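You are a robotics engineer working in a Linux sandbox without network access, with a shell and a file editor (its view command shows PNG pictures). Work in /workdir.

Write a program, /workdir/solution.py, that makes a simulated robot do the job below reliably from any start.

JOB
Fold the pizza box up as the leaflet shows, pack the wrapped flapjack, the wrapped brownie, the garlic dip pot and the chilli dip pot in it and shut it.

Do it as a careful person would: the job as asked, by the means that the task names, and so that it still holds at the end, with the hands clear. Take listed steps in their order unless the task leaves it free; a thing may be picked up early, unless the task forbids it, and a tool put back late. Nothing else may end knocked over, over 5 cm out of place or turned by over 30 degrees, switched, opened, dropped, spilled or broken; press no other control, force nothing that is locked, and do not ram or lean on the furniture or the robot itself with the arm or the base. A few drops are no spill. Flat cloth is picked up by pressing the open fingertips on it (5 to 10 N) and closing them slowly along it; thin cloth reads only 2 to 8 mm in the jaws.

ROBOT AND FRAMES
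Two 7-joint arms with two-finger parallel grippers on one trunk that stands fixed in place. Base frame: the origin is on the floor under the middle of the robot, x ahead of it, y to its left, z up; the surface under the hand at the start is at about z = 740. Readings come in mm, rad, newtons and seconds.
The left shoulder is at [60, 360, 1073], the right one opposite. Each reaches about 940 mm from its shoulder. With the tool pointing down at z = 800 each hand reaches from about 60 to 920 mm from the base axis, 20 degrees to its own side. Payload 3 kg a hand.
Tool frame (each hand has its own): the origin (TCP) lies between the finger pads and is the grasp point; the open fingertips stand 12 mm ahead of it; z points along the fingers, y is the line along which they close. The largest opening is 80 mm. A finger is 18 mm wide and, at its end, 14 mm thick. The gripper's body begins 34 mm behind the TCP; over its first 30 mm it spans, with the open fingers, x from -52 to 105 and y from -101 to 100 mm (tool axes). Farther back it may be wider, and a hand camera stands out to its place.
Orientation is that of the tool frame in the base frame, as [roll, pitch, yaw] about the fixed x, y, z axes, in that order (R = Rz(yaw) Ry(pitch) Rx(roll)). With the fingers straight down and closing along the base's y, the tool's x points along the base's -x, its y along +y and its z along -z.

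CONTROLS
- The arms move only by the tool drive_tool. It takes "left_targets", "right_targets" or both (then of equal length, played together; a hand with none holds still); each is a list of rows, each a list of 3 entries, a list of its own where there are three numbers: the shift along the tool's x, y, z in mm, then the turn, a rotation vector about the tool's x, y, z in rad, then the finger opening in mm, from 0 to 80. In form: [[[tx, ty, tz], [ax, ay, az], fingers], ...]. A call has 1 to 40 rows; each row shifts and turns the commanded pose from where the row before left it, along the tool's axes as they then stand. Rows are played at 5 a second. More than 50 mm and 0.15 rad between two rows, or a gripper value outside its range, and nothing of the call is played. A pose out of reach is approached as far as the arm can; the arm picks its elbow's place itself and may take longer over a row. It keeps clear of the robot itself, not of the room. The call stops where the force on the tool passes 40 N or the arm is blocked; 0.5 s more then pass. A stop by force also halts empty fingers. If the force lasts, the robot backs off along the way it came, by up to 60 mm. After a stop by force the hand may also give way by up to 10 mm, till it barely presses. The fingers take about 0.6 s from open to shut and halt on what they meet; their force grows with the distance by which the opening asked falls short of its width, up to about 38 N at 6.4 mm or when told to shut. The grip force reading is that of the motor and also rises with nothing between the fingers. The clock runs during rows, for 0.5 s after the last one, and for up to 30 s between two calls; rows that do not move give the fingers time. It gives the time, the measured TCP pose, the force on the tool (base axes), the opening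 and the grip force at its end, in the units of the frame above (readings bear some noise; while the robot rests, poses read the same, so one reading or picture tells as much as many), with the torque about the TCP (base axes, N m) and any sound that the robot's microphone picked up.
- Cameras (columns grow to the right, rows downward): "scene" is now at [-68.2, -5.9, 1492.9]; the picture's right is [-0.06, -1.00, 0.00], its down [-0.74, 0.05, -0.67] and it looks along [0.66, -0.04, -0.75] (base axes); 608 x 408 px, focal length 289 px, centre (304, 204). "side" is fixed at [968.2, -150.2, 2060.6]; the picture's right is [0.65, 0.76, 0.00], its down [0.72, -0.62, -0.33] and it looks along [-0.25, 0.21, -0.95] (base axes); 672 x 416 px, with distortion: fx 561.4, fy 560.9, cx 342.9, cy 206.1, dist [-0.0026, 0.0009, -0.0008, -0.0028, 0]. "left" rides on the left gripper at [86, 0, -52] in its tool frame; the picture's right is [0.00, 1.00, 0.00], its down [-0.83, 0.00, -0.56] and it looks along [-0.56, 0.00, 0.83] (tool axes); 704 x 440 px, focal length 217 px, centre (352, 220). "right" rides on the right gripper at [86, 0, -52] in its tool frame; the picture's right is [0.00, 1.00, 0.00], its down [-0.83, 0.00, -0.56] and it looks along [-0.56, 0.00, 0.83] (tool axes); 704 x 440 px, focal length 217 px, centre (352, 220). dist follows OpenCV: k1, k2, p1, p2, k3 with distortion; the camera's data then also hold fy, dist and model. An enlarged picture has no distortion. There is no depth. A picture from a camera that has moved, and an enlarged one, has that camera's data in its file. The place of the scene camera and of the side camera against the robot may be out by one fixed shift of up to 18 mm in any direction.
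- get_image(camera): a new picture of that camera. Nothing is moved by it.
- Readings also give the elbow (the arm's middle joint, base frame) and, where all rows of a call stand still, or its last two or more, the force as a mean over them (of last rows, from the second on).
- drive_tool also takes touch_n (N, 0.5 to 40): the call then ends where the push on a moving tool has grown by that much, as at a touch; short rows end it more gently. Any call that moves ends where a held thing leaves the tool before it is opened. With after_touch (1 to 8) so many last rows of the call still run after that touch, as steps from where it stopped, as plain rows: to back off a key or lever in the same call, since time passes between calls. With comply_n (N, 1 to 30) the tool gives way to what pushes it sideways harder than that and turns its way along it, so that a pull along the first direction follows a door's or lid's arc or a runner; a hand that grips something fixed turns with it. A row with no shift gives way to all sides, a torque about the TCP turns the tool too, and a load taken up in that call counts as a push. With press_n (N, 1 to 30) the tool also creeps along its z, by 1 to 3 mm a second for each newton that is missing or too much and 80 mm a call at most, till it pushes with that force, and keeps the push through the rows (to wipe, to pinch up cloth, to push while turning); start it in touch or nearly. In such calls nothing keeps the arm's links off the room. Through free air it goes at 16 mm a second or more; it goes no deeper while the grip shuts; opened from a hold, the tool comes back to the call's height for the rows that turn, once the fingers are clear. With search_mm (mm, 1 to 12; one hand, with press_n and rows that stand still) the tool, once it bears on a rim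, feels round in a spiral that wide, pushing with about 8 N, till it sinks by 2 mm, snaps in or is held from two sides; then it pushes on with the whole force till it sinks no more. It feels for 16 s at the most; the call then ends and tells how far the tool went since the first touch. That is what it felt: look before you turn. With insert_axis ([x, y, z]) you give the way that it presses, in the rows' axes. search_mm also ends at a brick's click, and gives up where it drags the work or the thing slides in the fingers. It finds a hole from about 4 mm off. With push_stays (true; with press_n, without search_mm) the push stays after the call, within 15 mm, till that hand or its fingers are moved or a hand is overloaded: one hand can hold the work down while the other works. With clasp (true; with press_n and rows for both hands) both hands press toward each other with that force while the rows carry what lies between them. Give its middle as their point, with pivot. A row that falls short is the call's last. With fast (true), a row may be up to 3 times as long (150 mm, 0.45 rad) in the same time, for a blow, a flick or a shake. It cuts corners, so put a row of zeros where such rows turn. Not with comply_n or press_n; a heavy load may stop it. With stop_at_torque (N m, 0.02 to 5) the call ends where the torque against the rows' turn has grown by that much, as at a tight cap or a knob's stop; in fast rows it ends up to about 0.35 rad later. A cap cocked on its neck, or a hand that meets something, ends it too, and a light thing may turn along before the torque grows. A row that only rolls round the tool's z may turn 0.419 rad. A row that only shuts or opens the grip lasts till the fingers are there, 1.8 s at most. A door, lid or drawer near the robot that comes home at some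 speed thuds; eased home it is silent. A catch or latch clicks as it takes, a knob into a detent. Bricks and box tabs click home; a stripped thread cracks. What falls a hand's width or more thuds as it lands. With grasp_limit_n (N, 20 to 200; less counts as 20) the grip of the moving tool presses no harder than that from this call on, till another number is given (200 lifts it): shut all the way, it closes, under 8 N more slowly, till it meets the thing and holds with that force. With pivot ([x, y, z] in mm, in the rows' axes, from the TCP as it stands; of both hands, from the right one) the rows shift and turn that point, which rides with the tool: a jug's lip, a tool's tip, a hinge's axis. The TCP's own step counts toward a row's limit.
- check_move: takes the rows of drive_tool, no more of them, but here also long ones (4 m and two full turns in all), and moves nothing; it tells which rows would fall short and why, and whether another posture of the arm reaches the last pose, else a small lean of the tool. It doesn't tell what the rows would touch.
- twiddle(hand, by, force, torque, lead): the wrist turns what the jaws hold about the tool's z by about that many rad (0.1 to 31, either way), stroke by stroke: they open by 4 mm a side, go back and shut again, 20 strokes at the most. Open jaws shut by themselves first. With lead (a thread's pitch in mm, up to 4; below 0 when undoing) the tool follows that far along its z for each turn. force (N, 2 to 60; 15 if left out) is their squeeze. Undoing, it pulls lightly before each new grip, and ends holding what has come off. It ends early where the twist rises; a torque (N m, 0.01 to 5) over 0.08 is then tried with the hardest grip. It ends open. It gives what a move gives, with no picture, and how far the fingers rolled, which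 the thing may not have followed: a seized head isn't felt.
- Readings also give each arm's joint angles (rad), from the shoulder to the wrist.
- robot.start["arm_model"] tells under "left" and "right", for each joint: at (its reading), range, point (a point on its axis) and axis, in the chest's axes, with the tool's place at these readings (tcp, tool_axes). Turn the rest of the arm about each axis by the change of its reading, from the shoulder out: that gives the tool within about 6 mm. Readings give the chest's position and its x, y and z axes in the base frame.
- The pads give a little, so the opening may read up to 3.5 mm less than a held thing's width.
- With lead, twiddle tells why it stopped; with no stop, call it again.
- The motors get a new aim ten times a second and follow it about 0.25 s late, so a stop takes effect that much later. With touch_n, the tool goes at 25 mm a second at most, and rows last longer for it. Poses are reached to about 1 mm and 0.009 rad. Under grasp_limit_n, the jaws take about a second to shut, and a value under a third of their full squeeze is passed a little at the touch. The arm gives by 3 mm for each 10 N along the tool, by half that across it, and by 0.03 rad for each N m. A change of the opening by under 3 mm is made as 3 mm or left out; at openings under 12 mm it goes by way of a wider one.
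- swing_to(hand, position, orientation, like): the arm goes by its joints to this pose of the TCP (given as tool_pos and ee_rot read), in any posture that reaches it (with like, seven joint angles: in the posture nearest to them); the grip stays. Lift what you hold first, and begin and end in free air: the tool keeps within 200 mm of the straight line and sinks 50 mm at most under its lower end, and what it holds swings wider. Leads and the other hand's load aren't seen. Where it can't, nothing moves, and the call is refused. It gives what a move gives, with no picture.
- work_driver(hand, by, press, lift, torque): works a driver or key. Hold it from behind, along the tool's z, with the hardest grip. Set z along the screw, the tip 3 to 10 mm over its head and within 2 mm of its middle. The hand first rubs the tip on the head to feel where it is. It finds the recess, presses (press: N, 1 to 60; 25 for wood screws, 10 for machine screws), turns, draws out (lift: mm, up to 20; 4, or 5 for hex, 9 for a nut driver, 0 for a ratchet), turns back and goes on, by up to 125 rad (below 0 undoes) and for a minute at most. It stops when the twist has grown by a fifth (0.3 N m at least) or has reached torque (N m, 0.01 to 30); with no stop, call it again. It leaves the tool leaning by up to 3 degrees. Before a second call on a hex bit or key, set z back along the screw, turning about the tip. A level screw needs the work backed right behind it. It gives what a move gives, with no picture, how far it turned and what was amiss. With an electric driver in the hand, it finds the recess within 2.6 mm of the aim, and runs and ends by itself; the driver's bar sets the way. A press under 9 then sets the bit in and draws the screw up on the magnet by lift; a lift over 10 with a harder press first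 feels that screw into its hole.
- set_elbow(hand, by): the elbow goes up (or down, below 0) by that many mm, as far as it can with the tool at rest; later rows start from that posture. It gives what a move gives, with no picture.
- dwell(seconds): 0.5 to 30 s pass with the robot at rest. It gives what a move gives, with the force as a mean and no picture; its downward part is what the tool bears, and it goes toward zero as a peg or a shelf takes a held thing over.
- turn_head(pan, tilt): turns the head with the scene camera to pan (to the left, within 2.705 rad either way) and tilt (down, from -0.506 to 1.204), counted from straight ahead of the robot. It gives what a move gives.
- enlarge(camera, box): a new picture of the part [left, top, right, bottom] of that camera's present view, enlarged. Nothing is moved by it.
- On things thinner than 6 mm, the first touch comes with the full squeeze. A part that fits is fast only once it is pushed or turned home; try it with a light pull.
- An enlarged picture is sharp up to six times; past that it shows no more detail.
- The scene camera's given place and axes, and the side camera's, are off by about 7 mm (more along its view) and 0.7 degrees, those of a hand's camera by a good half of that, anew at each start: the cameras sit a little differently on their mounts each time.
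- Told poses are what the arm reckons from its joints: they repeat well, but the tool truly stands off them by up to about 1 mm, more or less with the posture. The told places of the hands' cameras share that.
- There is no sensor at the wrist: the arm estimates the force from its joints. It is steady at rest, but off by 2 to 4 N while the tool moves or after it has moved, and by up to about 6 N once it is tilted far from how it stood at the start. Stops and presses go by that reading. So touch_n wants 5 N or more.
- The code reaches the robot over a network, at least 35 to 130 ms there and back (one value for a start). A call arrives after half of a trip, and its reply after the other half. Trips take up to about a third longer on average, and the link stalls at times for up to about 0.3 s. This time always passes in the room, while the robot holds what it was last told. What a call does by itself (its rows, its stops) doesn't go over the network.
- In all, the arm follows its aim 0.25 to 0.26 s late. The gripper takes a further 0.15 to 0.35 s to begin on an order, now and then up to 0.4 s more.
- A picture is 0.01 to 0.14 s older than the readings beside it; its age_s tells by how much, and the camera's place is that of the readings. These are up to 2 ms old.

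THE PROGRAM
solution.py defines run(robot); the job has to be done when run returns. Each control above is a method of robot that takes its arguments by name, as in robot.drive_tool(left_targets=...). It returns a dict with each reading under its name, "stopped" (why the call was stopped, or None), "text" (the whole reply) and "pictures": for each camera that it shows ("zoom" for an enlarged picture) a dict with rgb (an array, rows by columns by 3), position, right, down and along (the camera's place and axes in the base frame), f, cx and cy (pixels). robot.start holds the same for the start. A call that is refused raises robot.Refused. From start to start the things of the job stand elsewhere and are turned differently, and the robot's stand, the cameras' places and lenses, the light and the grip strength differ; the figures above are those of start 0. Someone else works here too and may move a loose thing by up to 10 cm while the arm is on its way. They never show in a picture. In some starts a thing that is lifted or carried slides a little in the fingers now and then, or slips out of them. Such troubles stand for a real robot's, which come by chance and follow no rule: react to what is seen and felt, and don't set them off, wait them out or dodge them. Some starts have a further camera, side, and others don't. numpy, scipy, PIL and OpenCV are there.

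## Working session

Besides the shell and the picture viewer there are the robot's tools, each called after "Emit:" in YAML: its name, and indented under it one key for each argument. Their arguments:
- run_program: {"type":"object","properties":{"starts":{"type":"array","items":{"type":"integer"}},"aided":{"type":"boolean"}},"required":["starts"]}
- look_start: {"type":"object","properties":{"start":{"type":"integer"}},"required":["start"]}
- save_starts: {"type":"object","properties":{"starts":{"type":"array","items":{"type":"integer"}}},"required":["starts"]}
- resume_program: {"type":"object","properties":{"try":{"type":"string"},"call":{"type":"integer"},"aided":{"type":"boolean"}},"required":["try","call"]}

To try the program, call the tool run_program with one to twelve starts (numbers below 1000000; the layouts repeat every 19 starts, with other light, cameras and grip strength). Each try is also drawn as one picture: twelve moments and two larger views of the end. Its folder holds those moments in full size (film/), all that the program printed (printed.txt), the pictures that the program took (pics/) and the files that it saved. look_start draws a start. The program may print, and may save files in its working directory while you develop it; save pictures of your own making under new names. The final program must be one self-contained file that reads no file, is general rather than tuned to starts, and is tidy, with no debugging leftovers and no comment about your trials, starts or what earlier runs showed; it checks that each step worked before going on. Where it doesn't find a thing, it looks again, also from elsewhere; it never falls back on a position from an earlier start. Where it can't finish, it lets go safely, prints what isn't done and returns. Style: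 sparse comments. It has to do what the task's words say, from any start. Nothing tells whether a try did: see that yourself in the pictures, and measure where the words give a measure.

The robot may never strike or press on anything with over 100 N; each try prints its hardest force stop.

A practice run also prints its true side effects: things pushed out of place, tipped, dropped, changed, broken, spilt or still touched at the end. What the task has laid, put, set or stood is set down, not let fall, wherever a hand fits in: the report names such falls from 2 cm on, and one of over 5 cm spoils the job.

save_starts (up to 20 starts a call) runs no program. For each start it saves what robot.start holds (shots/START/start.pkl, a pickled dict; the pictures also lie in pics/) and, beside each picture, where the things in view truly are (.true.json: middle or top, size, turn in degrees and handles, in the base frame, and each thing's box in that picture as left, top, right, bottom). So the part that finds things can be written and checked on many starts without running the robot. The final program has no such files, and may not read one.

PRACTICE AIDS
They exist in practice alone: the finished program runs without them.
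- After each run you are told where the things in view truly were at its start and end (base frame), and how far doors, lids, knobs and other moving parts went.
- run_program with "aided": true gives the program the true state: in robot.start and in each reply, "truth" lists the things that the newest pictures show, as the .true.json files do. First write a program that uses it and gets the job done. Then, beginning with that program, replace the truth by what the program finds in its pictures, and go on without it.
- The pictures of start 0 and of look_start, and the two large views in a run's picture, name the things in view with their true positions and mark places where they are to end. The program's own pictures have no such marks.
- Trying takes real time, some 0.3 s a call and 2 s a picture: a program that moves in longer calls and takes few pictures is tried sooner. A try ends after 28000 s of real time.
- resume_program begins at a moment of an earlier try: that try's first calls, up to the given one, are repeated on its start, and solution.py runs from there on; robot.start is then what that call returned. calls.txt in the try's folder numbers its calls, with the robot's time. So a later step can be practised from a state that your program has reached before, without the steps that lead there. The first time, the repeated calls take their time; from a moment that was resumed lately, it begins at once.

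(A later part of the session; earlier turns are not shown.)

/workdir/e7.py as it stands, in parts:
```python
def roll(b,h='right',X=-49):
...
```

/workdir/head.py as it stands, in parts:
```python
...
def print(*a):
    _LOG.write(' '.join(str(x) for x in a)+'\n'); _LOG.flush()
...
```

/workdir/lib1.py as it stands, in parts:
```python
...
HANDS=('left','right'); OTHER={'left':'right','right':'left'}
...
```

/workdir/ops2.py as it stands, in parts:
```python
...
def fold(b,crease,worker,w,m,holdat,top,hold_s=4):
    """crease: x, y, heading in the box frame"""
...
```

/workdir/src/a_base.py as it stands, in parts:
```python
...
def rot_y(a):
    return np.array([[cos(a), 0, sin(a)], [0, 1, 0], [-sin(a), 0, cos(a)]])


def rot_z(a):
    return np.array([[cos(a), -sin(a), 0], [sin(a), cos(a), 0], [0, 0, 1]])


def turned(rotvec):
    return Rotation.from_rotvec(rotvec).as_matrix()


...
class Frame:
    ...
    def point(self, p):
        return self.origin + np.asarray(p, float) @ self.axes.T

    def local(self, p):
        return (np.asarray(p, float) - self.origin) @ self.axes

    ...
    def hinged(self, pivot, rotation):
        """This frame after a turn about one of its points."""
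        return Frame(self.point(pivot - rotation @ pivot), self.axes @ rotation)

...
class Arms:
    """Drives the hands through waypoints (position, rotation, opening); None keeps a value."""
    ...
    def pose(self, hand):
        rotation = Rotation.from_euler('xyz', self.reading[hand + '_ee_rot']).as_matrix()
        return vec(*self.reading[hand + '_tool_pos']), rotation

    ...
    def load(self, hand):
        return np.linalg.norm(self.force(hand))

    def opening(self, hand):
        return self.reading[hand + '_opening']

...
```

View /workdir/v/rect.png

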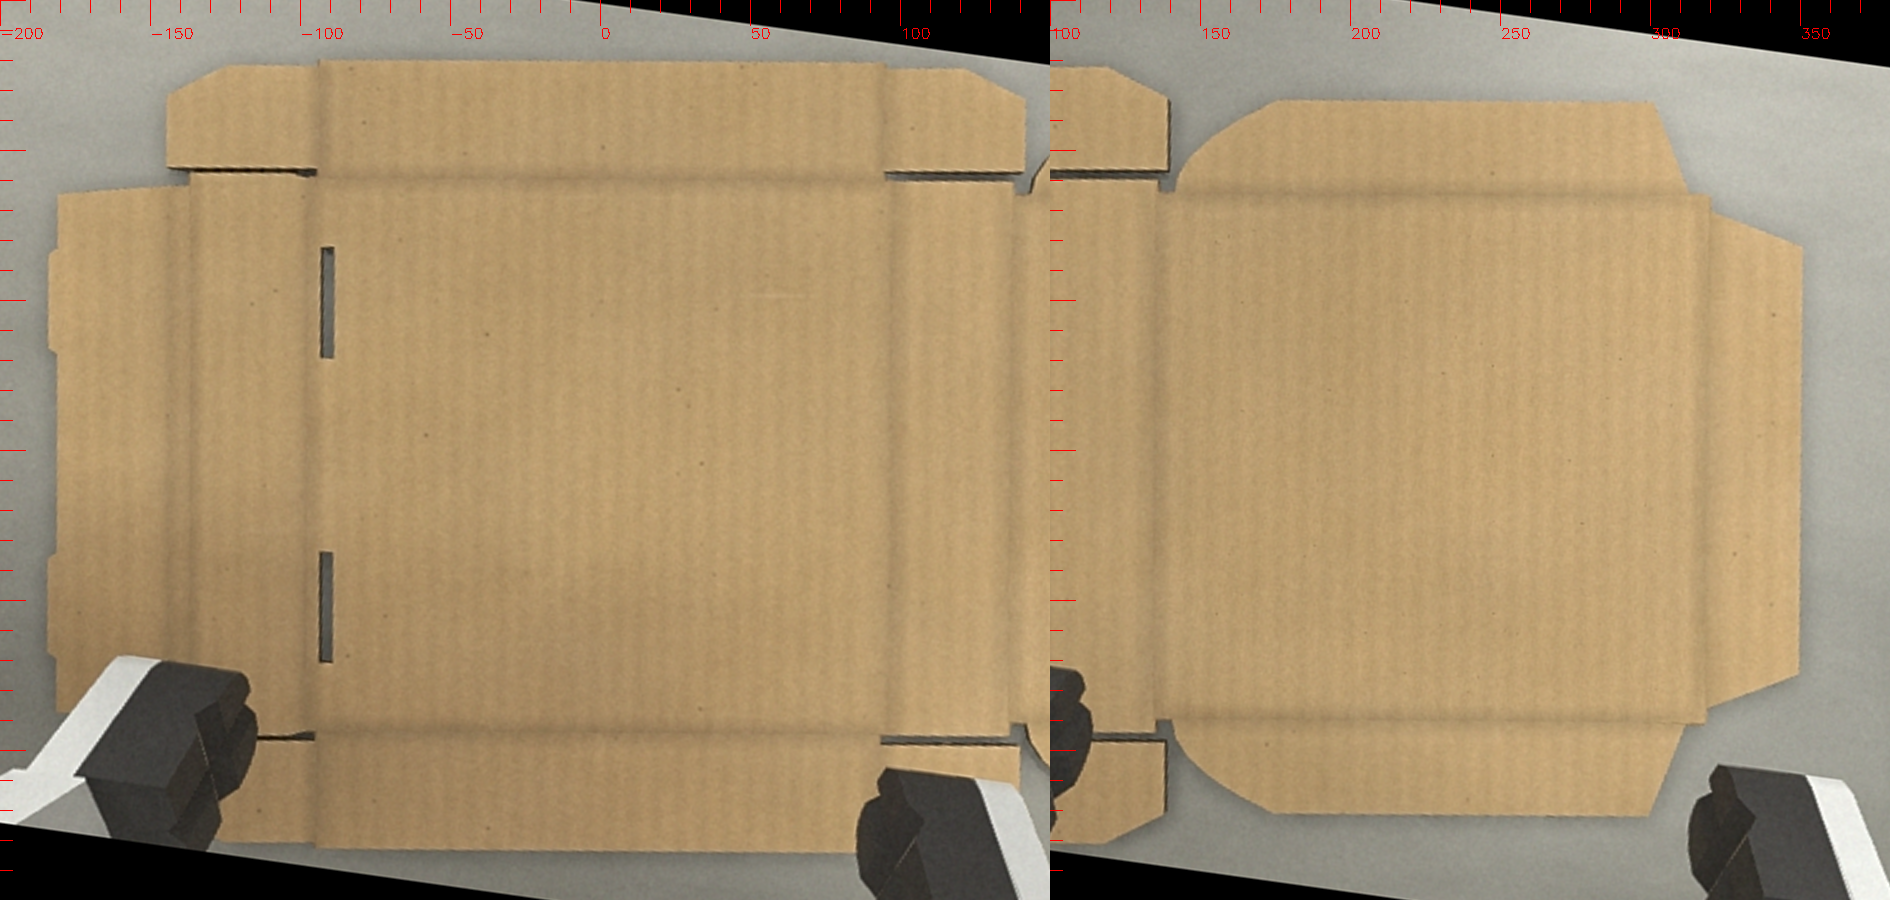

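View /workdir/v/a.png

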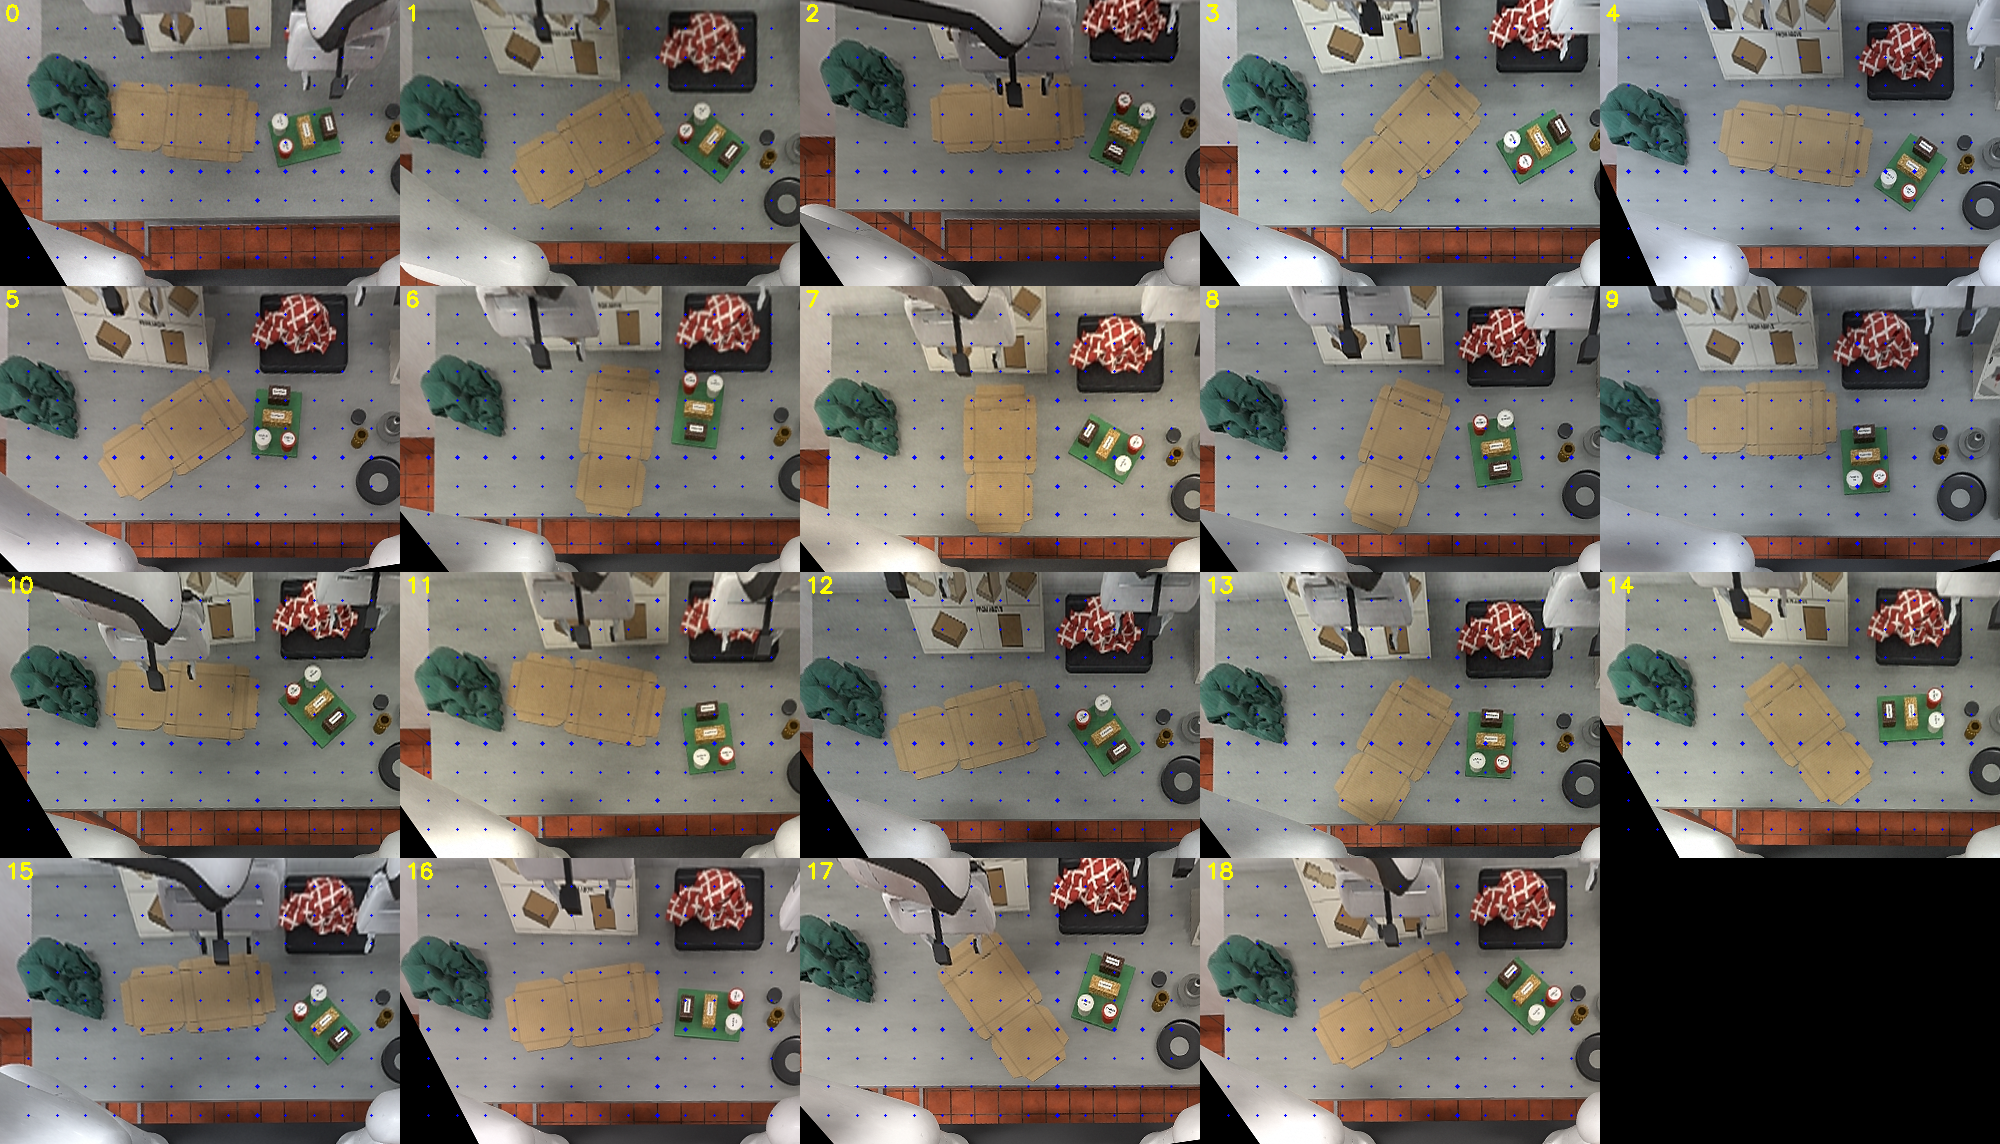

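```bash
cd /workdir && python3 -c "
from PIL import Image
import numpy as np
ims=[np.array(Image.open(f'shots/{s}/pics/000_{c}.png')) for s,c in ((0,'right'),(9,'right'),(7,'right'),(12,'right'),(7,'left'),(4,'left'))]
Image.fromarray(np.vstack([np.hstack(ims[i:i+2]) for i in (0,2,4)])).save('v/a.png')
import pickle
st=pickle.load(open('shots/7/start.pkl','rb'))
print(st['arm_model']['right']); print(st.keys()); print({k:v for k,v in st['pictures']['left'].items() if k!='rgb'})
"; cat runs/004_start16/pics/003_zoom.json; ls runs/004_start16/pics; cat runs/004_start16/pics/002_*.json
```

```text
{'at': [0.10123, -0.31154, 0.13456, 2.37417, 0.04677, 1.07984, 0.20996], 'range': [[-2.86234, 2.86234], [-1.72788, 1.72788], [-2.86234, 2.86234], [0.10472, 3.03687], [-2.86234, 2.86234], [-0.57596, 3.12414], [-3.64774, 2.07694]], 'point': [[60.0, -360.0, 0.0], [60.0, -360.0, 0.0], [-36.4, -369.8, 300.8], [39.9, -350.9, 325.8], [408.2, -269.6, 216.3], [408.2, -269.6, 216.3], [494.0, -251.5, 109.0]], 'axis': [[0.0, 0.0, 1.0], [-0.101, 0.9949, 0.0], [-0.3049, -0.031, 0.9519], [-0.2271, 0.973, -0.0411], [0.8616, 0.1811, -0.4742], [-0.2057, 0.9786, 0.0001], [-0.003, -0.0006, -1.0]], 'slides': [False, False, False, False, False, False, False], 'tcp': [493.7, -251.6, 9.0], 'tool_axes': [[-1.0, 0.0028, 0.003], [0.0028, 1.0, -0.0006], [-0.003, -0.0006, -1.0]]}
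dict_keys(['stopped', 'text', 't', 'left_tool_pos', 'left_ee_rot', 'left_ft_force', 'left_ft_torque', 'left_opening', 'left_finger_force', 'left_joint angles', 'left_elbow', 'right_tool_pos', 'right_ee_rot', 'right_ft_force', 'right_ft_torque', 'right_opening', 'right_finger_force', 'right_joint angles', 'right_elbow', 'chest position', 'chest axes', 'head pan, tilt', 'pictures', 'arm_model'])
{'position': array([ 445.5,  183.6, 1072.1]), 'right': array([-2.3e-03,  1.0e+00,  3.0e-04]), 'down': array([0.8266, 0.0018, 0.5627]), 'along': array([ 0.5627,  0.0016, -0.8267]), 'f': 217.0, 'cx': 352.0, 'cy': 220.0, 'age_s': 0.098}
{"position": [574.0, 160.7, 1002.1], "right": [-0.0015, 1.0, 0.0038], "down": [1.0, 0.0015, 0.0057], "along": [0.0056, 0.0038, -1.0], "f": 381.9, "cx": 352.0, "cy": 220.0, "age_s": 0.047}000_left.json
000_left.png
000_right.json
000_right.png
000_scene.json
000_scene.png
000_side.json
000_side.png
002_left.json
002_left.png
003_zoom.json
003_zoom.png
006_left.json
006_left.png
007_zoom.json
007_zoom.png
011_zoom.json
011_zoom.png
012_right.json
012_right.png
013_zoom.json
013_zoom.png
015_zoom.json
015_zoom.png
017_right.json
017_right.png
018_zoom.json
018_zoom.png
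020_zoom.json
020_zoom.png
021_right.json
021_right.png
022_zoom.json
022_zoom.png
{"position": [574.0, 160.7, 1002.1], "right": [-0.0016, 1.0, 0.0038], "down": [1.0, 0.0016, 0.0056], "along": [0.0056, 0.0038, -1.0], "f": 217.0, "cx": 352.0, "cy": 220.0, "age_s": 0.047}
```

View /workdir/v/a.png

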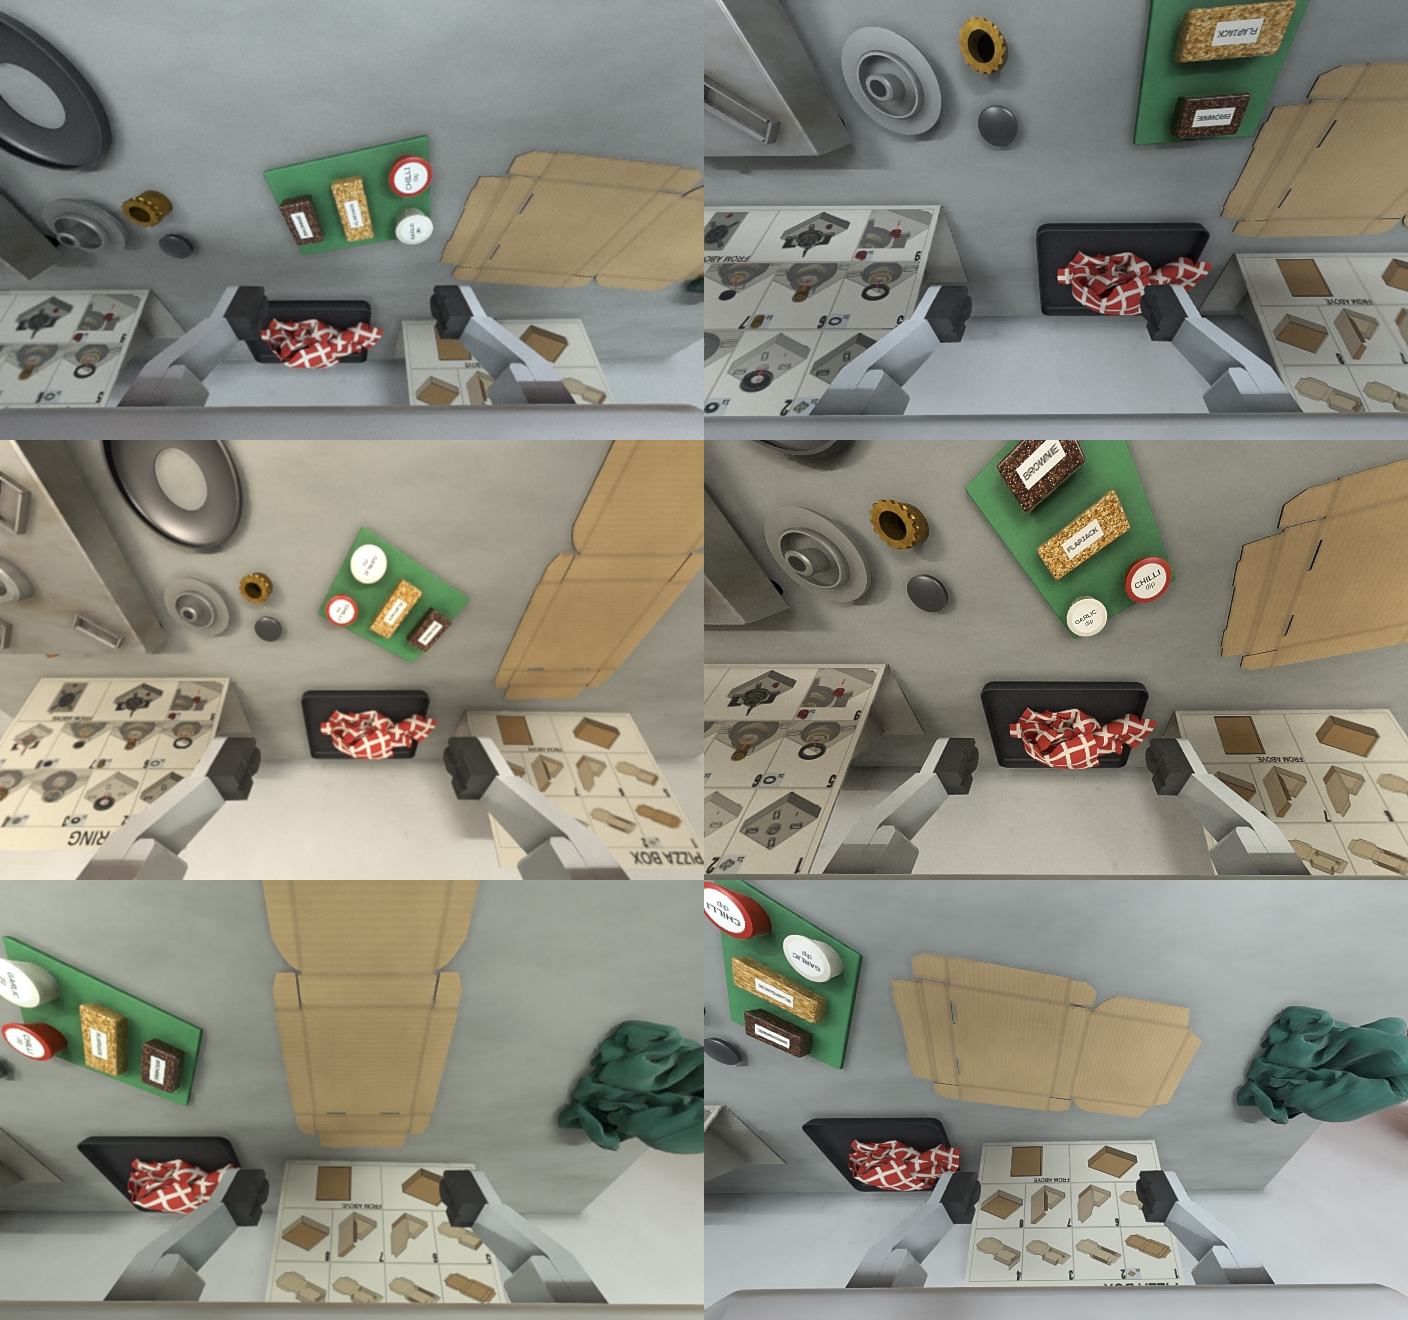

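```bash
cd /workdir
cat > src/b_model.py <<'EOF'


def mirrored(x, y):
    """A symmetrical outline from its right half."""
    return list(zip(x, y)) + [(-a, b) for a, b in zip(x, y)][::-1]


def prism(outline, low, high):
    return np.array([(x, y, z) for z in (low, high) for x, y in outline], float)


def block(xs, ys, zs):
    return prism([(x, y) for x in xs for y in ys], *zs)


def border(outline, gap):
    """Points along a convex outline, each with the direction that leads out of it."""
    corners, found = vec(*outline), []
    for a, b in zip(corners, np.roll(corners, -1, 0)):
        length = np.linalg.norm(b - a)
        out = vec(b[1] - a[1], a[0] - b[0]) / length
        out *= np.sign(out @ (a - corners.mean(0)))
        count = int(length / gap)
        found += [(*(a + (b - a) * (i + .5) / count), *out) for i in range(count)]
    return np.array(found)


# name: parent, a point of the crease, the heading from the crease onto the panel, the flat outline
PANELS = {
    'base': (None, None, None, mirrored((91.5, 91.5), (-96.5, 96.5))),
    'front': ('base', (0, -96.5), -90, mirrored((93, 93), (-135.6, -96.5))),
    'top': ('front', (0, -135.6), -90, mirrored((90, 90), (-142.4, -135.6))),
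    'inner': ('top', (0, -142.4), -90, mirrored((86.5, 89.5), (-180, -142.4))),
    'back': ('base', (0, 96.5), 90, mirrored((92, 92), (96.5, 135.6))),
    'lid': ('back', (0, 135.6), 90, mirrored((88, 88), (135.6, 318.3))),
    'flap': ('lid', (0, 318.3), 90, mirrored((82.7, 71.3), (318.3, 349))),
}
for _side, _heading in ((1, 0), (-1, 180)):
    for _name, _parent, _crease, _toward, _outline in (
            ('side', 'base', (91.5, 0), _heading, ((91.5, -93.3), (130.8, -93.3), (130.8, 93.3), (91.5, 93.3))),
            ('front ear', ('side', _side), (0, -93.3), -90,
             ((94, -93.3), (128.7, -93.3), (128.7, -125), (119, -143.5), (94, -143.5))),
            ('back ear', ('side', _side), (0, 93.3), 90,
             ((94, 93.3), (128.7, 93.3), (128.7, 121), (119, 139.5), (94, 139.5))),
            ('wing', 'lid', (86.5, 0), _heading,
             ((86.5, 140), (99, 146), (110, 158), (118.5, 175), (118.5, 300), (86.5, 312)))):
        PANELS[_name, _side] = (_parent, (_side * _crease[0], _crease[1]), _toward,
                                [(_side * x, y) for x, y in _outline])
CARD = 2.8
SLABS = {name: prism(panel[3], 0, CARD) for name, panel in PANELS.items()}
BORDERS = {name: border(panel[3], 5) for name, panel in PANELS.items()}


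class Box(Frame):
    """The place of the box and the angle of each of its creases."""

    def __init__(self, place, fold):
        super().__init__((*place[:2], TABLE), rot_z(place[2]))
        self.fold, self.panels = fold, {}
        for name, (parent, crease, heading, _) in PANELS.items():
            self.panels[name] = self if parent is None else self.panels[parent].hinged(
                vec(*crease, CARD / 2), rot_z(heading) @ rot_y(-fold.get(name, 0)) @ rot_z(-heading))

    def at(self, place):
        return Box(place, self.fold)

    def bent(self, angles):
        return Box(self.place, {**self.fold, **angles})

    def solids(self):
        return [frame.point(SLABS[name]) for name, frame in self.panels.items()]

    def apart(self, other):
        """How far the corners of the two bases lie apart."""
        return np.linalg.norm(self.point(SLABS['base']) - other.point(SLABS['base']), axis=1).max()
EOF
cat > src/c_sight.py <<'EOF'


SHOULDER = {'left': vec(60, 360, 1073), 'right': vec(60, -360, 1073)}
CELL = 4
GRID = np.stack(np.meshgrid(np.arange(100, 1000, CELL), np.arange(-500, 900, CELL), [TABLE], indexing='ij'), -1)[:, :, 0]


def grown(mask, by):
    return cv2.dilate(np.uint8(mask), cv2.getStructuringElement(cv2.MORPH_ELLIPSE, (2 * by + 1,) * 2)) > 0


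def robot_solids(arms, camera):
    """Rough shapes of the hands and arms, to tell what they hide from a camera."""
    solids = []
    for hand in HANDS:
        tool, half = Frame(*arms.pose(hand)), arms.opening(hand) / 2
        parts = [block((-12, 12), (s * (half - 2), s * (half + 28)), (-36, 14)) for s in (1, -1)]
        parts += [block((-30, 30), (-105, 105), (-107, -33)), block((-55, 50), (-50, 50), (-270, -38))]
        if hand != camera:
            parts.append(block((30, 115), (-22, 22), (-95, -38)))
        joints = tool.point((0, 0, -240)), vec(*arms.reading[hand + '_elbow']), SHOULDER[hand]
        links = [np.vstack([joint + block(*[(-75, 75)] * 3) for joint in joints[i:i + 2]]) for i in (0, 1)]
        solids += [tool.point(part) for part in parts] + links * (hand != camera)
    return solids


class View:
    """A picture, balanced so that the table is grey, and the place of its camera."""

    def __init__(self, camera, picture, mount, error, white, hiding):
        self.camera, self.mount, self.size = camera, mount, picture['rgb'].shape[:2]
        self.told = Frame(picture['position'], np.column_stack([picture[k] for k in ('right', 'down', 'along')]))
        self.f, self.middle = picture['f'], vec(picture['cx'], picture['cy']) - .5
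        self.correct(error)
        self.clear = np.float32(~self.mask(hiding))
        rgb = cv2.GaussianBlur(np.float32(picture['rgb']) + 1, (0, 0), .7)
        self.white = self.table_colour(rgb) if white is None else white
        self.rgb = rgb / np.float32(self.white)
        red, green, blue = cv2.split(self.rgb)
        self.warmth = red - blue
        self.hue = np.dstack([np.log(red / green), np.log(green / blue)])
        self.card = np.float32((np.abs(self.hue - (.18, .3)) < (.12, .17)).all(2) & (green > .2))

    def table_colour(self, rgb):
        spots = self.pixels(GRID[60:180, 75:275].reshape(-1, 3))
        colours = self.read(rgb, spots)[self.read(self.clear, spots) > .9]
        hues = np.diff(np.log(colours))
        counts, a, b = np.histogram2d(*hues.T, 31, [(-.16, .16), (-.24, .24)])
        i, j = np.unravel_index(cv2.GaussianBlur(counts, (0, 0), 1.5).argmax(), counts.shape)
        return np.median(colours[np.abs(hues - (a[i], b[j])).max(1) < .06], 0)

    def correct(self, error):
        """The error is a shift and a turn in the axes of the camera's mount."""
        self.eye = Frame(self.told.origin + self.mount @ error[:3],
                         turned(self.mount @ np.radians(error[3:])) @ self.told.axes)

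    def pixels(self, points):
        p = self.eye.local(points)
        return self.middle + self.f * p[..., :2] / np.maximum(p[..., 2:], 1)

    def read(self, image, pixels):
        """The image's values at these pixels; zero outside it."""
        spots = np.float32(pixels.reshape(-1, pixels.shape[-2], 2).clip(-9, 9999))
        values = cv2.remap(np.float32(image), spots, None, cv2.INTER_LINEAR)
        return values.reshape(pixels.shape[:-1] + image.shape[2:])

    def from_above(self, image, points=GRID):
        return self.read(image, self.pixels(points))

    def mask(self, solids, near=8):
        image = np.zeros(self.size, np.uint8)
        for p in map(self.eye.local, solids):
            a, b = p[p[:, 2] > near, None], p[p[:, 2] <= near]
            if len(a):
                cuts = a + (b - a) * (a[..., 2:] - near) / (a[..., 2:] - b[:, 2:])
                p = np.vstack([a[:, 0], cuts.reshape(-1, 3)])
                hull = cv2.convexHull(np.int32((self.middle + self.f * p[:, :2] / p[:, 2:]) * 8))
                cv2.fillConvexPoly(image, hull, 1, shift=3)
        return image > 0

    def evidence(self):
        return (2 * self.card - 1) * self.clear


def edge_points(box, eye, shift=(0, 0)):
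    """The border points of all panels, on the face that the eye sees, shifted outward and along."""
    points = []
    for name, frame in box.panels.items():
        flat, out = BORDERS[name][:, :2], BORDERS[name][:, 2:]
        flat = flat + shift[0] * out + shift[1] * out[:, ::-1] * (1, -1)
        points.append(frame.point(np.c_[flat, np.full(len(flat), CARD * (frame.local(eye)[2] > 0))]))
    return np.vstack(points)


class Edges:
    """Where a view shows the outline of the box, within `reach` mm of where it is expected."""

    def __init__(self, view, box, reach):
        points, outward, onward = [edge_points(box, view.eye.origin, s) for s in ((0, 0), (1, 0), (0, 1))]
        spots, scale = view.pixels(points), view.eye.local(points)[:, 2].clip(1) / view.f
        normal = (view.pixels(onward) - spots)[:, ::-1] * (1, -1)
        normal /= np.linalg.norm(normal, axis=1, keepdims=True) + 1e-9
        breadth = ((view.pixels(outward) - spots) * normal).sum(1)
        normal *= np.sign(breadth)[:, None]
        body = view.mask(box.solids())
        line = spots[:, None] + normal[:, None] * np.c_[[-4, 0, 4, 6]]
        self.use = ((view.read(view.clear, line).min(1) > .9) & (view.read(body, line[:, 2:]).max(1) < .1)
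                    & (np.abs(breadth) * scale > .15) & (scale * view.f > 30))
        self.view, self.normal, self.scale = view, normal[self.use], scale[self.use]
        self.found, self.seen = spots[self.use], np.zeros(self.use.sum(), bool)
        if self.use.any():
            self.search(np.clip(reach / self.scale, 2, 40))

    def search(self, reach):
        steps = np.arange(-int(reach.max()) - 4, int(reach.max()) + 5)
        line = self.found[:, None] + self.normal[:, None] * steps[:, None]
        warmth, card, clear = [self.view.read(image, line) for image in
                               (self.view.warmth, self.view.card, self.view.clear)]
        fall = warmth[:, :-2] - warmth[:, 2:]
        off = np.abs(steps[3:-3]) / reach[:, None]
        merit = (fall[:, 2:-2] * (1 - .4 * off) * (off <= 1) * (card[:, :-6] > .5) * (card[:, 6:] < .5)
                 * (clear[:, 6:] > .9))
        rows, best = np.arange(len(line)), merit.argmax(1)
        weights = fall[rows[:, None], best[:, None] + np.arange(1, 4)].clip(1e-6)
        self.found = self.found + self.normal * (steps[best + 3] + weights @ (-1, 0, 1) / weights.sum(1))[:, None]
        self.seen = merit[rows, best] > .04

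    def misses(self, box):
        spots = self.view.pixels(edge_points(box, self.view.eye.origin)[self.use])
        return (((spots - self.found) * self.normal).sum(1) * self.scale)[self.seen]


def agreement(views, box):
    """The share of the expected outline that the views show in its place."""
    edges = [Edges(view, box, 4) for view in views]
    return sum((np.abs(e.misses(box)) < np.maximum(2, e.scale[e.seen])).sum() for e in edges) / max(
        30, sum(len(e.seen) for e in edges))


def fit(views, box, creases=(), errors=None, reaches=(16, 10, 6, 4, 3)):
    """Fits the place of the box, the given creases and, if given, the cameras' errors to the views.

    Returns the box and how uncertain its place is.
    """
    cameras = list(errors or ())
    start = np.hstack([box.place, [box.fold.get(name, 0) for name in creases], *[errors[c] for c in cameras]])
    leeway = np.hstack([(40, 40, 15), [12] * len(creases), *[np.repeat((15, 1) if c == 'scene' else (4, .5), 3)
                                                           for c in cameras]])

    def build(values):
        for i, camera in enumerate(cameras):
            errors[camera] = values[3 + len(creases):][6 * i:6 * i + 6]
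        for view in views if cameras else ():
            view.correct(errors[view.camera])
        return Box(values[:3], {**box.fold, **dict(zip(creases, values[3:]))})

    def misses(values):
        guess = build(values)
        return np.hstack([e.misses(guess) for e in edges])

    values = start
    for reach in reaches:
        guess = build(values)
        edges = [Edges(view, guess, reach) for view in views]
        miss = misses(values)
        slope = np.column_stack([misses(values + nudge) - miss for nudge in np.eye(len(values)) * .02]) / .02
        step = np.zeros(len(values))
        for softness in (reach, reach / 2, reach / 4, reach / 4):
            weight = .25 / (1 + ((miss + slope @ step) / softness) ** 2)
            stiffness = slope.T * weight @ slope + np.diag(leeway ** -2.)
            step = -np.linalg.solve(stiffness, slope.T * weight @ miss + (values - start) / leeway ** 2)
        values = values + step
    return build(values), np.sqrt(np.diag(np.linalg.inv(stiffness))[:3] @ (1, 1, 2.3 ** 2))


def scan(views, box, crease, angles):
    """The box with the angle at this crease that explains the views best; a tie keeps the expected one."""
    evidence = [view.evidence() for view in views]

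    def merit(angle):
        solids = box.bent({crease: angle}).solids()
        shown = sum(e[view.mask(solids)].sum() for view, e in zip(views, evidence))
        return shown - 2 * abs(angle - box.fold.get(crease, 0))
    return box.bent({crease: max(angles, key=merit)})


def search(view, box, yaws):
    """The place on the table where the outline of the box matches a wide view best."""
    half = 100
    shown = cv2.copyMakeBorder(view.from_above(view.evidence()), *[half] * 4, cv2.BORDER_CONSTANT)
    around = GRID[:2 * half + 1, :2 * half + 1] - GRID[half, half] + box.origin
    best = -np.inf
    for yaw in yaws:
        body = view.from_above(view.mask(box.at((*box.origin[:2], yaw)).solids()), around) > .5
        match = cv2.matchTemplate(shown, np.float32(1.6 * body - .6 * grown(body, 4)), cv2.TM_CCORR)
        if match.max() > best:
            best, place = match.max(), (*GRID.reshape(-1, 3)[match.argmax(), :2], yaw)
    return box.at(place)
EOF
cat > t1.py <<'EOF'
import pickle,json,glob,time,sys
exec(''.join(open(f).read() for f in sorted(glob.glob('src/[a-c]_*.py'))))
np.set_printoptions(precision=1,suppress=True,linewidth=200)
class R: pass
def load(n):
    r=R(); r.start=pickle.load(open(f'shots/{n}/start.pkl','rb')); a=Arms(r); T={}
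    for f in glob.glob(f'shots/{n}/pics/*.true.json'):
        for t in json.load(open(f))['things']: T[t['name']]=t
    V={c:View(c,r.start['pictures'][c],np.eye(3) if c=='scene' else a.pose(c)[1],np.zeros(6),None,robot_solids(a,c)) for c in ('scene',)+HANDS}
    return a,V,T
if __name__=='__main__':
  for n in range(19):
    a,V,T=load(n); t=T['pizza box']; true=vec(*t['centre'][:2],t['yaw']); t0=time.time()
    b=search(V['scene'],Box((550,150,0),{}),np.arange(-180,180,4)); t1=time.time(); p0=b.place
    b,u=fit([V['scene']],b); p1=b.place; a1=agreement([V['scene']],b)
    E={c:np.zeros(6) for c in V}; b,u=fit(list(V.values()),b,errors=E,reaches=(30,22,16,10,6,4,3))
    print(n,p0-true,p1-true,round(a1,2),b.place-true,round(u,1),[round(agreement([v],b),2) for v in V.values()],round(t1-t0,1),round(time.time()-t1,1),V['scene'].white)
EOF
python3 t1.py
```

```text
0 [-8. -6.  2.] [-9.  -6.8  0.8] 0.89 [ 1.5 -1.  -0.1] 4.4 [np.float64(0.88), np.float64(0.9), np.float64(0.99)] 0.5 0.3 [126.  125.9 121.5]
1 [ 14. -19.  -1.] [ 13.2 -16.2   0.1] 0.99 [-1.2 -1.9  0.8] 4.4 [np.float64(0.99), np.float64(1.0), np.float64(0.97)] 0.5 0.3 [114.4 115.1 106.8]
2 [25.  6.  1.] [21.   6.7  0.2] 0.99 [8.9 0.6 0.5] 4.6 [np.float64(0.99), np.float64(0.99), np.float64(0.98)] 0.4 0.3 [107.5 107.  101.1]
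3 [27. -8.  2.] [21.9 -6.1  0.3] 0.83 [ 2.9  1.2 -0.2] 4.4 [np.float64(0.99), np.float64(1.0), np.float64(1.0)] 0.4 0.3 [143.3 150.1 146.9]
4 [ -8. -18.   1.] [ -8.3 -17.4   0.1] 0.75 [ 3.2 -3.4 -0.5] 4.4 [np.float64(1.0), np.float64(0.98), np.float64(0.99)] 0.4 0.3 [129.9 137.1 141. ]
5 [-18.  11.  -2.] [-15.6  11.   -0.5] 0.99 [-1.1 -1.6 -0.1] 4.5 [np.float64(0.99), np.float64(1.0), np.float64(0.97)] 0.5 0.3 [132.7 130.4 125.4]
6 [ -6. -22.   1.] [ -3.9 -26.2  -0.4] 0.75 [-2.8  0.6 -0.1] 4.4 [np.float64(1.0), np.float64(1.0), np.float64(0.99)] 0.5 0.3 [134.6 134.1 124.3]
7 [-29.  -7.  -2.] [-20.9  -3.7  -0.3] 0.52 [-4.   0.2 -0.1] 4.5 [np.float64(1.0), np.float64(1.0), np.float64(0.98)] 0.5 0.3 [150.2 145.8 129.4]
8 [-10. -12.   1.] [-11.1 -15.1  -0.4] 0.97 [-0.7 -0.9 -0.3] 4.5 [np.float64(0.97), np.float64(1.0), np.float64(0.99)] 0.5 0.3 [128.3 130.7 125.8]
9 [-26. -31.  -1.] [-23.4 -29.5   0. ] 0.74 [-2.  -0.7 -0.2] 4.4 [np.float64(0.99), np.float64(1.0), np.float64(0.99)] 0.5 0.3 [124.4 130.2 131.5]
10 [-20. -13.   1.] [-20.5 -11.4   0.8] 1.0 [-2.   3.4  0.3] 4.4 [np.float64(1.0), np.float64(0.99), np.float64(0.99)] 0.5 0.3 [119.1 121.7 113. ]
11 [17. 12. -1.] [15.  11.7  0. ] 0.78 [ 3.5 -2.8 -0.5] 4.3 [np.float64(0.99), np.float64(1.0), np.float64(0.98)] 0.5 0.3 [136.  133.5 119.5]
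12 [-13. -11.   1.] [-12.6 -12.1  -0.2] 1.0 [ 1.  -1.2 -0.1] 4.4 [np.float64(1.0), np.float64(1.0), np.float64(1.0)] 0.4 0.3 [112.6 114.1 108.5]
13 [-26. -15.  -0.] [-27.9 -13.8  -0.6] 0.87 [-2.2 -1.3 -0.1] 4.5 [np.float64(0.96), np.float64(1.0), np.float64(1.0)] 0.5 0.3 [134.  136.3 128.1]
14 [-25.   3.   0.] [-23.9   5.2   0.2] 0.71 [-1.2 -2.4  0.2] 4.5 [np.float64(1.0), np.float64(1.0), np.float64(1.0)] 0.5 0.3 [145.6 148.3 137.8]
15 [ 6. 16.  2.] [ 5.2 18.2  0.9] 0.98 [1.6 0.6 0.6] 4.5 [np.float64(0.98), np.float64(0.99), np.float64(0.99)] 0.5 0.3 [118.4 122.1 121.6]
16 [10. 11.  0.] [ 8.  11.5  0.2] 0.94 [ 4.2 -1.6 -0. ] 4.5 [np.float64(1.0), np.float64(0.98), np.float64(0.99)] 0.5 0.3 [134.5 130.6 124.9]
17 [13. 11. -1.] [10.1 11.6  0.3] 1.0 [1.5 0.4 0.1] 4.4 [np.float64(1.0), np.float64(1.0), np.float64(1.0)] 0.4 0.3 [145.7 143.2 136.1]
18 [15. -6.  0.] [14.9 -5.   0.8] 0.99 [ 3.  -5.6  0.3] 4.5 [np.float64(0.99), np.float64(1.0), np.float64(0.97)] 0.5 0.3 [139.5 136.  127. ]
```

```bash
cd /workdir && cat > t2.py <<'EOF'
exec(open('t1.py').read().split("if __name__")[0])
from PIL import Image
def clutter(view, box):
    """Where things other than the box stand, and where the view tells that."""
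    known = view.from_above(view.clear * ~grown(view.mask(box.solids()), 3)) > .99
    hue = cv2.GaussianBlur(view.hue, (0, 0), 1)
    light = np.log(view.rgb[..., 1])
    steep = np.hypot(cv2.Sobel(light, -1, 1, 0), cv2.Sobel(light, -1, 0, 1)) / 8
    odd = (np.abs(hue).max(2) > .11) | (light < -1) | (steep > .07)
    return view.from_above(odd) > .5, known
outs=[]
for n in range(19):
    a,V,T=load(n); t=T['pizza box']; true=vec(*t['centre'][:2],t['yaw'])
    b=search(V['scene'],Box((550,150,0),{}),true[2:])
    E={c:np.zeros(6) for c in V}; b,u=fit(list(V.values()),b,errors=E,reaches=(30,22,16,10,6,4,3))
    odd,known=clutter(V['scene'],b)
    im=V['scene'].from_above(V['scene'].rgb*130).clip(0,255).astype('u1')
    im[odd&known]=im[odd&known]//2+(127,0,127); im[~known]//=3
    outs.append(im[::-1,::-1])
outs.append(outs[0]*0)
Image.fromarray(np.vstack([np.hstack(outs[i:i+5]) for i in range(0,20,5)])).save('v/a.png')
EOF
python3 t2.py
```

```text
(no output)
```

View /workdir/v/a.png

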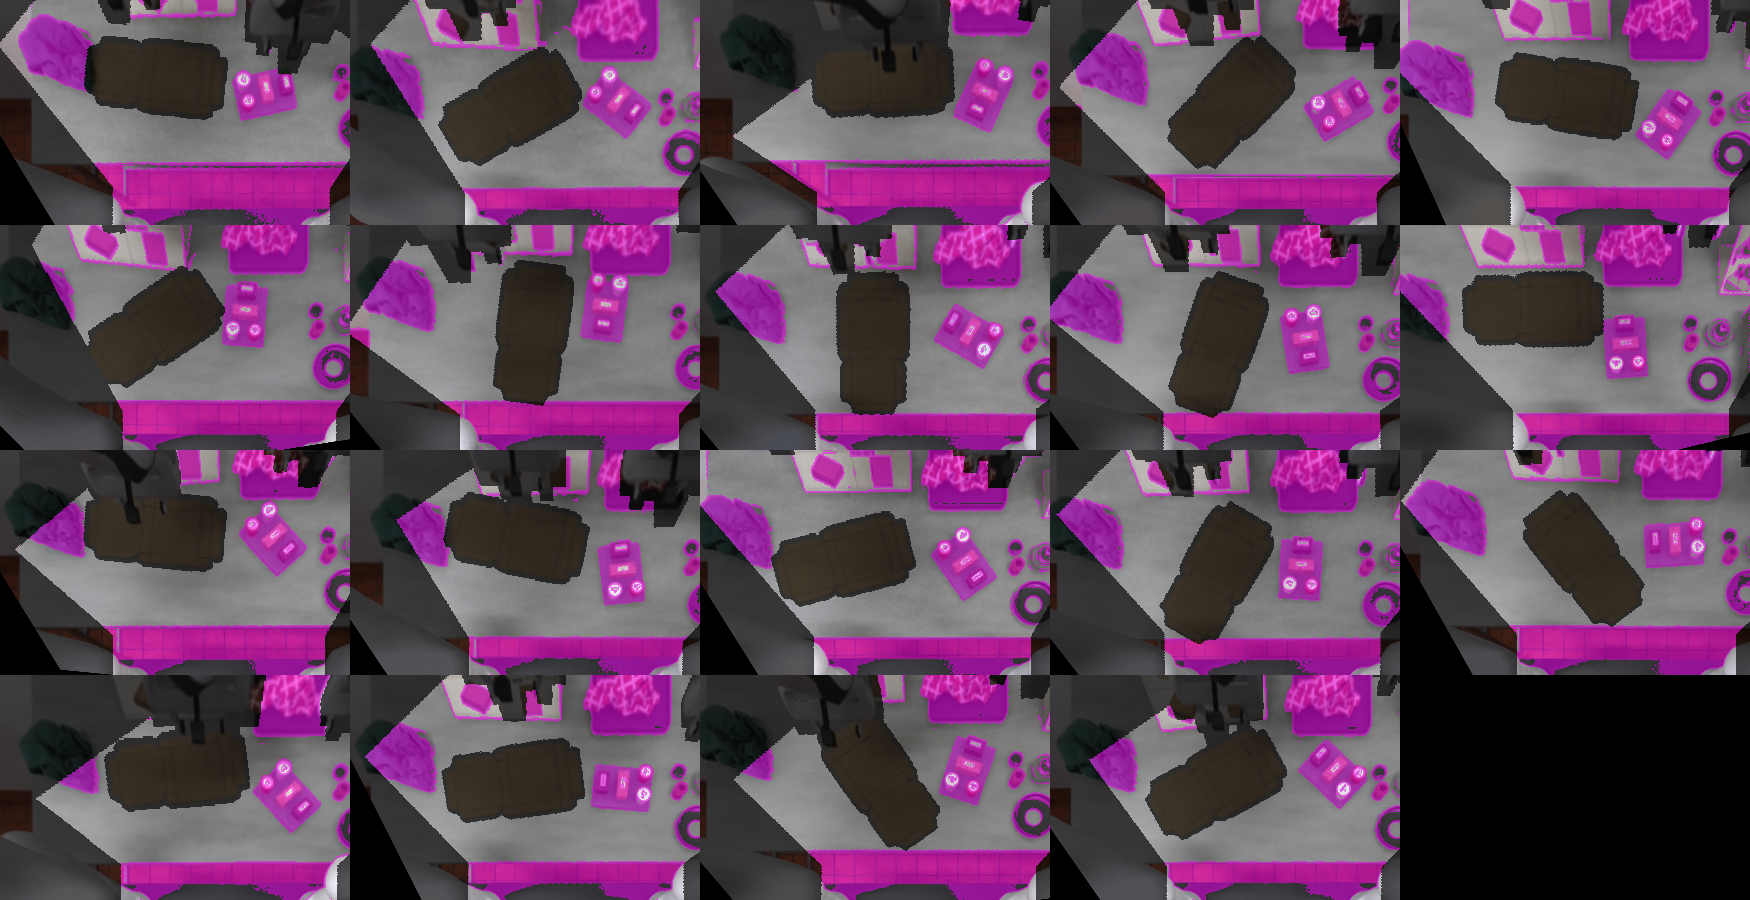

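```bash
cd /workdir && cat > t3.py <<'EOF'
exec(open('t1.py').read().split("if __name__")[0])
from PIL import Image
outs=[]
for n in (1,2,5,15):
    a,V,T=load(n); v=V['scene']; im=(v.rgb*130).clip(0,255).astype('u1').copy()
    cv2.drawContours(im,cv2.findContours(np.uint8(v.clear<.5),cv2.RETR_LIST,1)[0],-1,(255,0,255),1)
    for h in HANDS:
        for p in (a.reading[h+'_elbow'],Frame(*a.pose(h)).point((0,0,-207))): cv2.circle(im,tuple(map(int,v.pixels(vec(*p)))),4,(255,255,0),-1)
    outs.append(im)
Image.fromarray(np.vstack([np.hstack(outs[i:i+2]) for i in (0,2)])).save('v/a.png')
EOF
python3 t3.py
```

```text
(no output)
```

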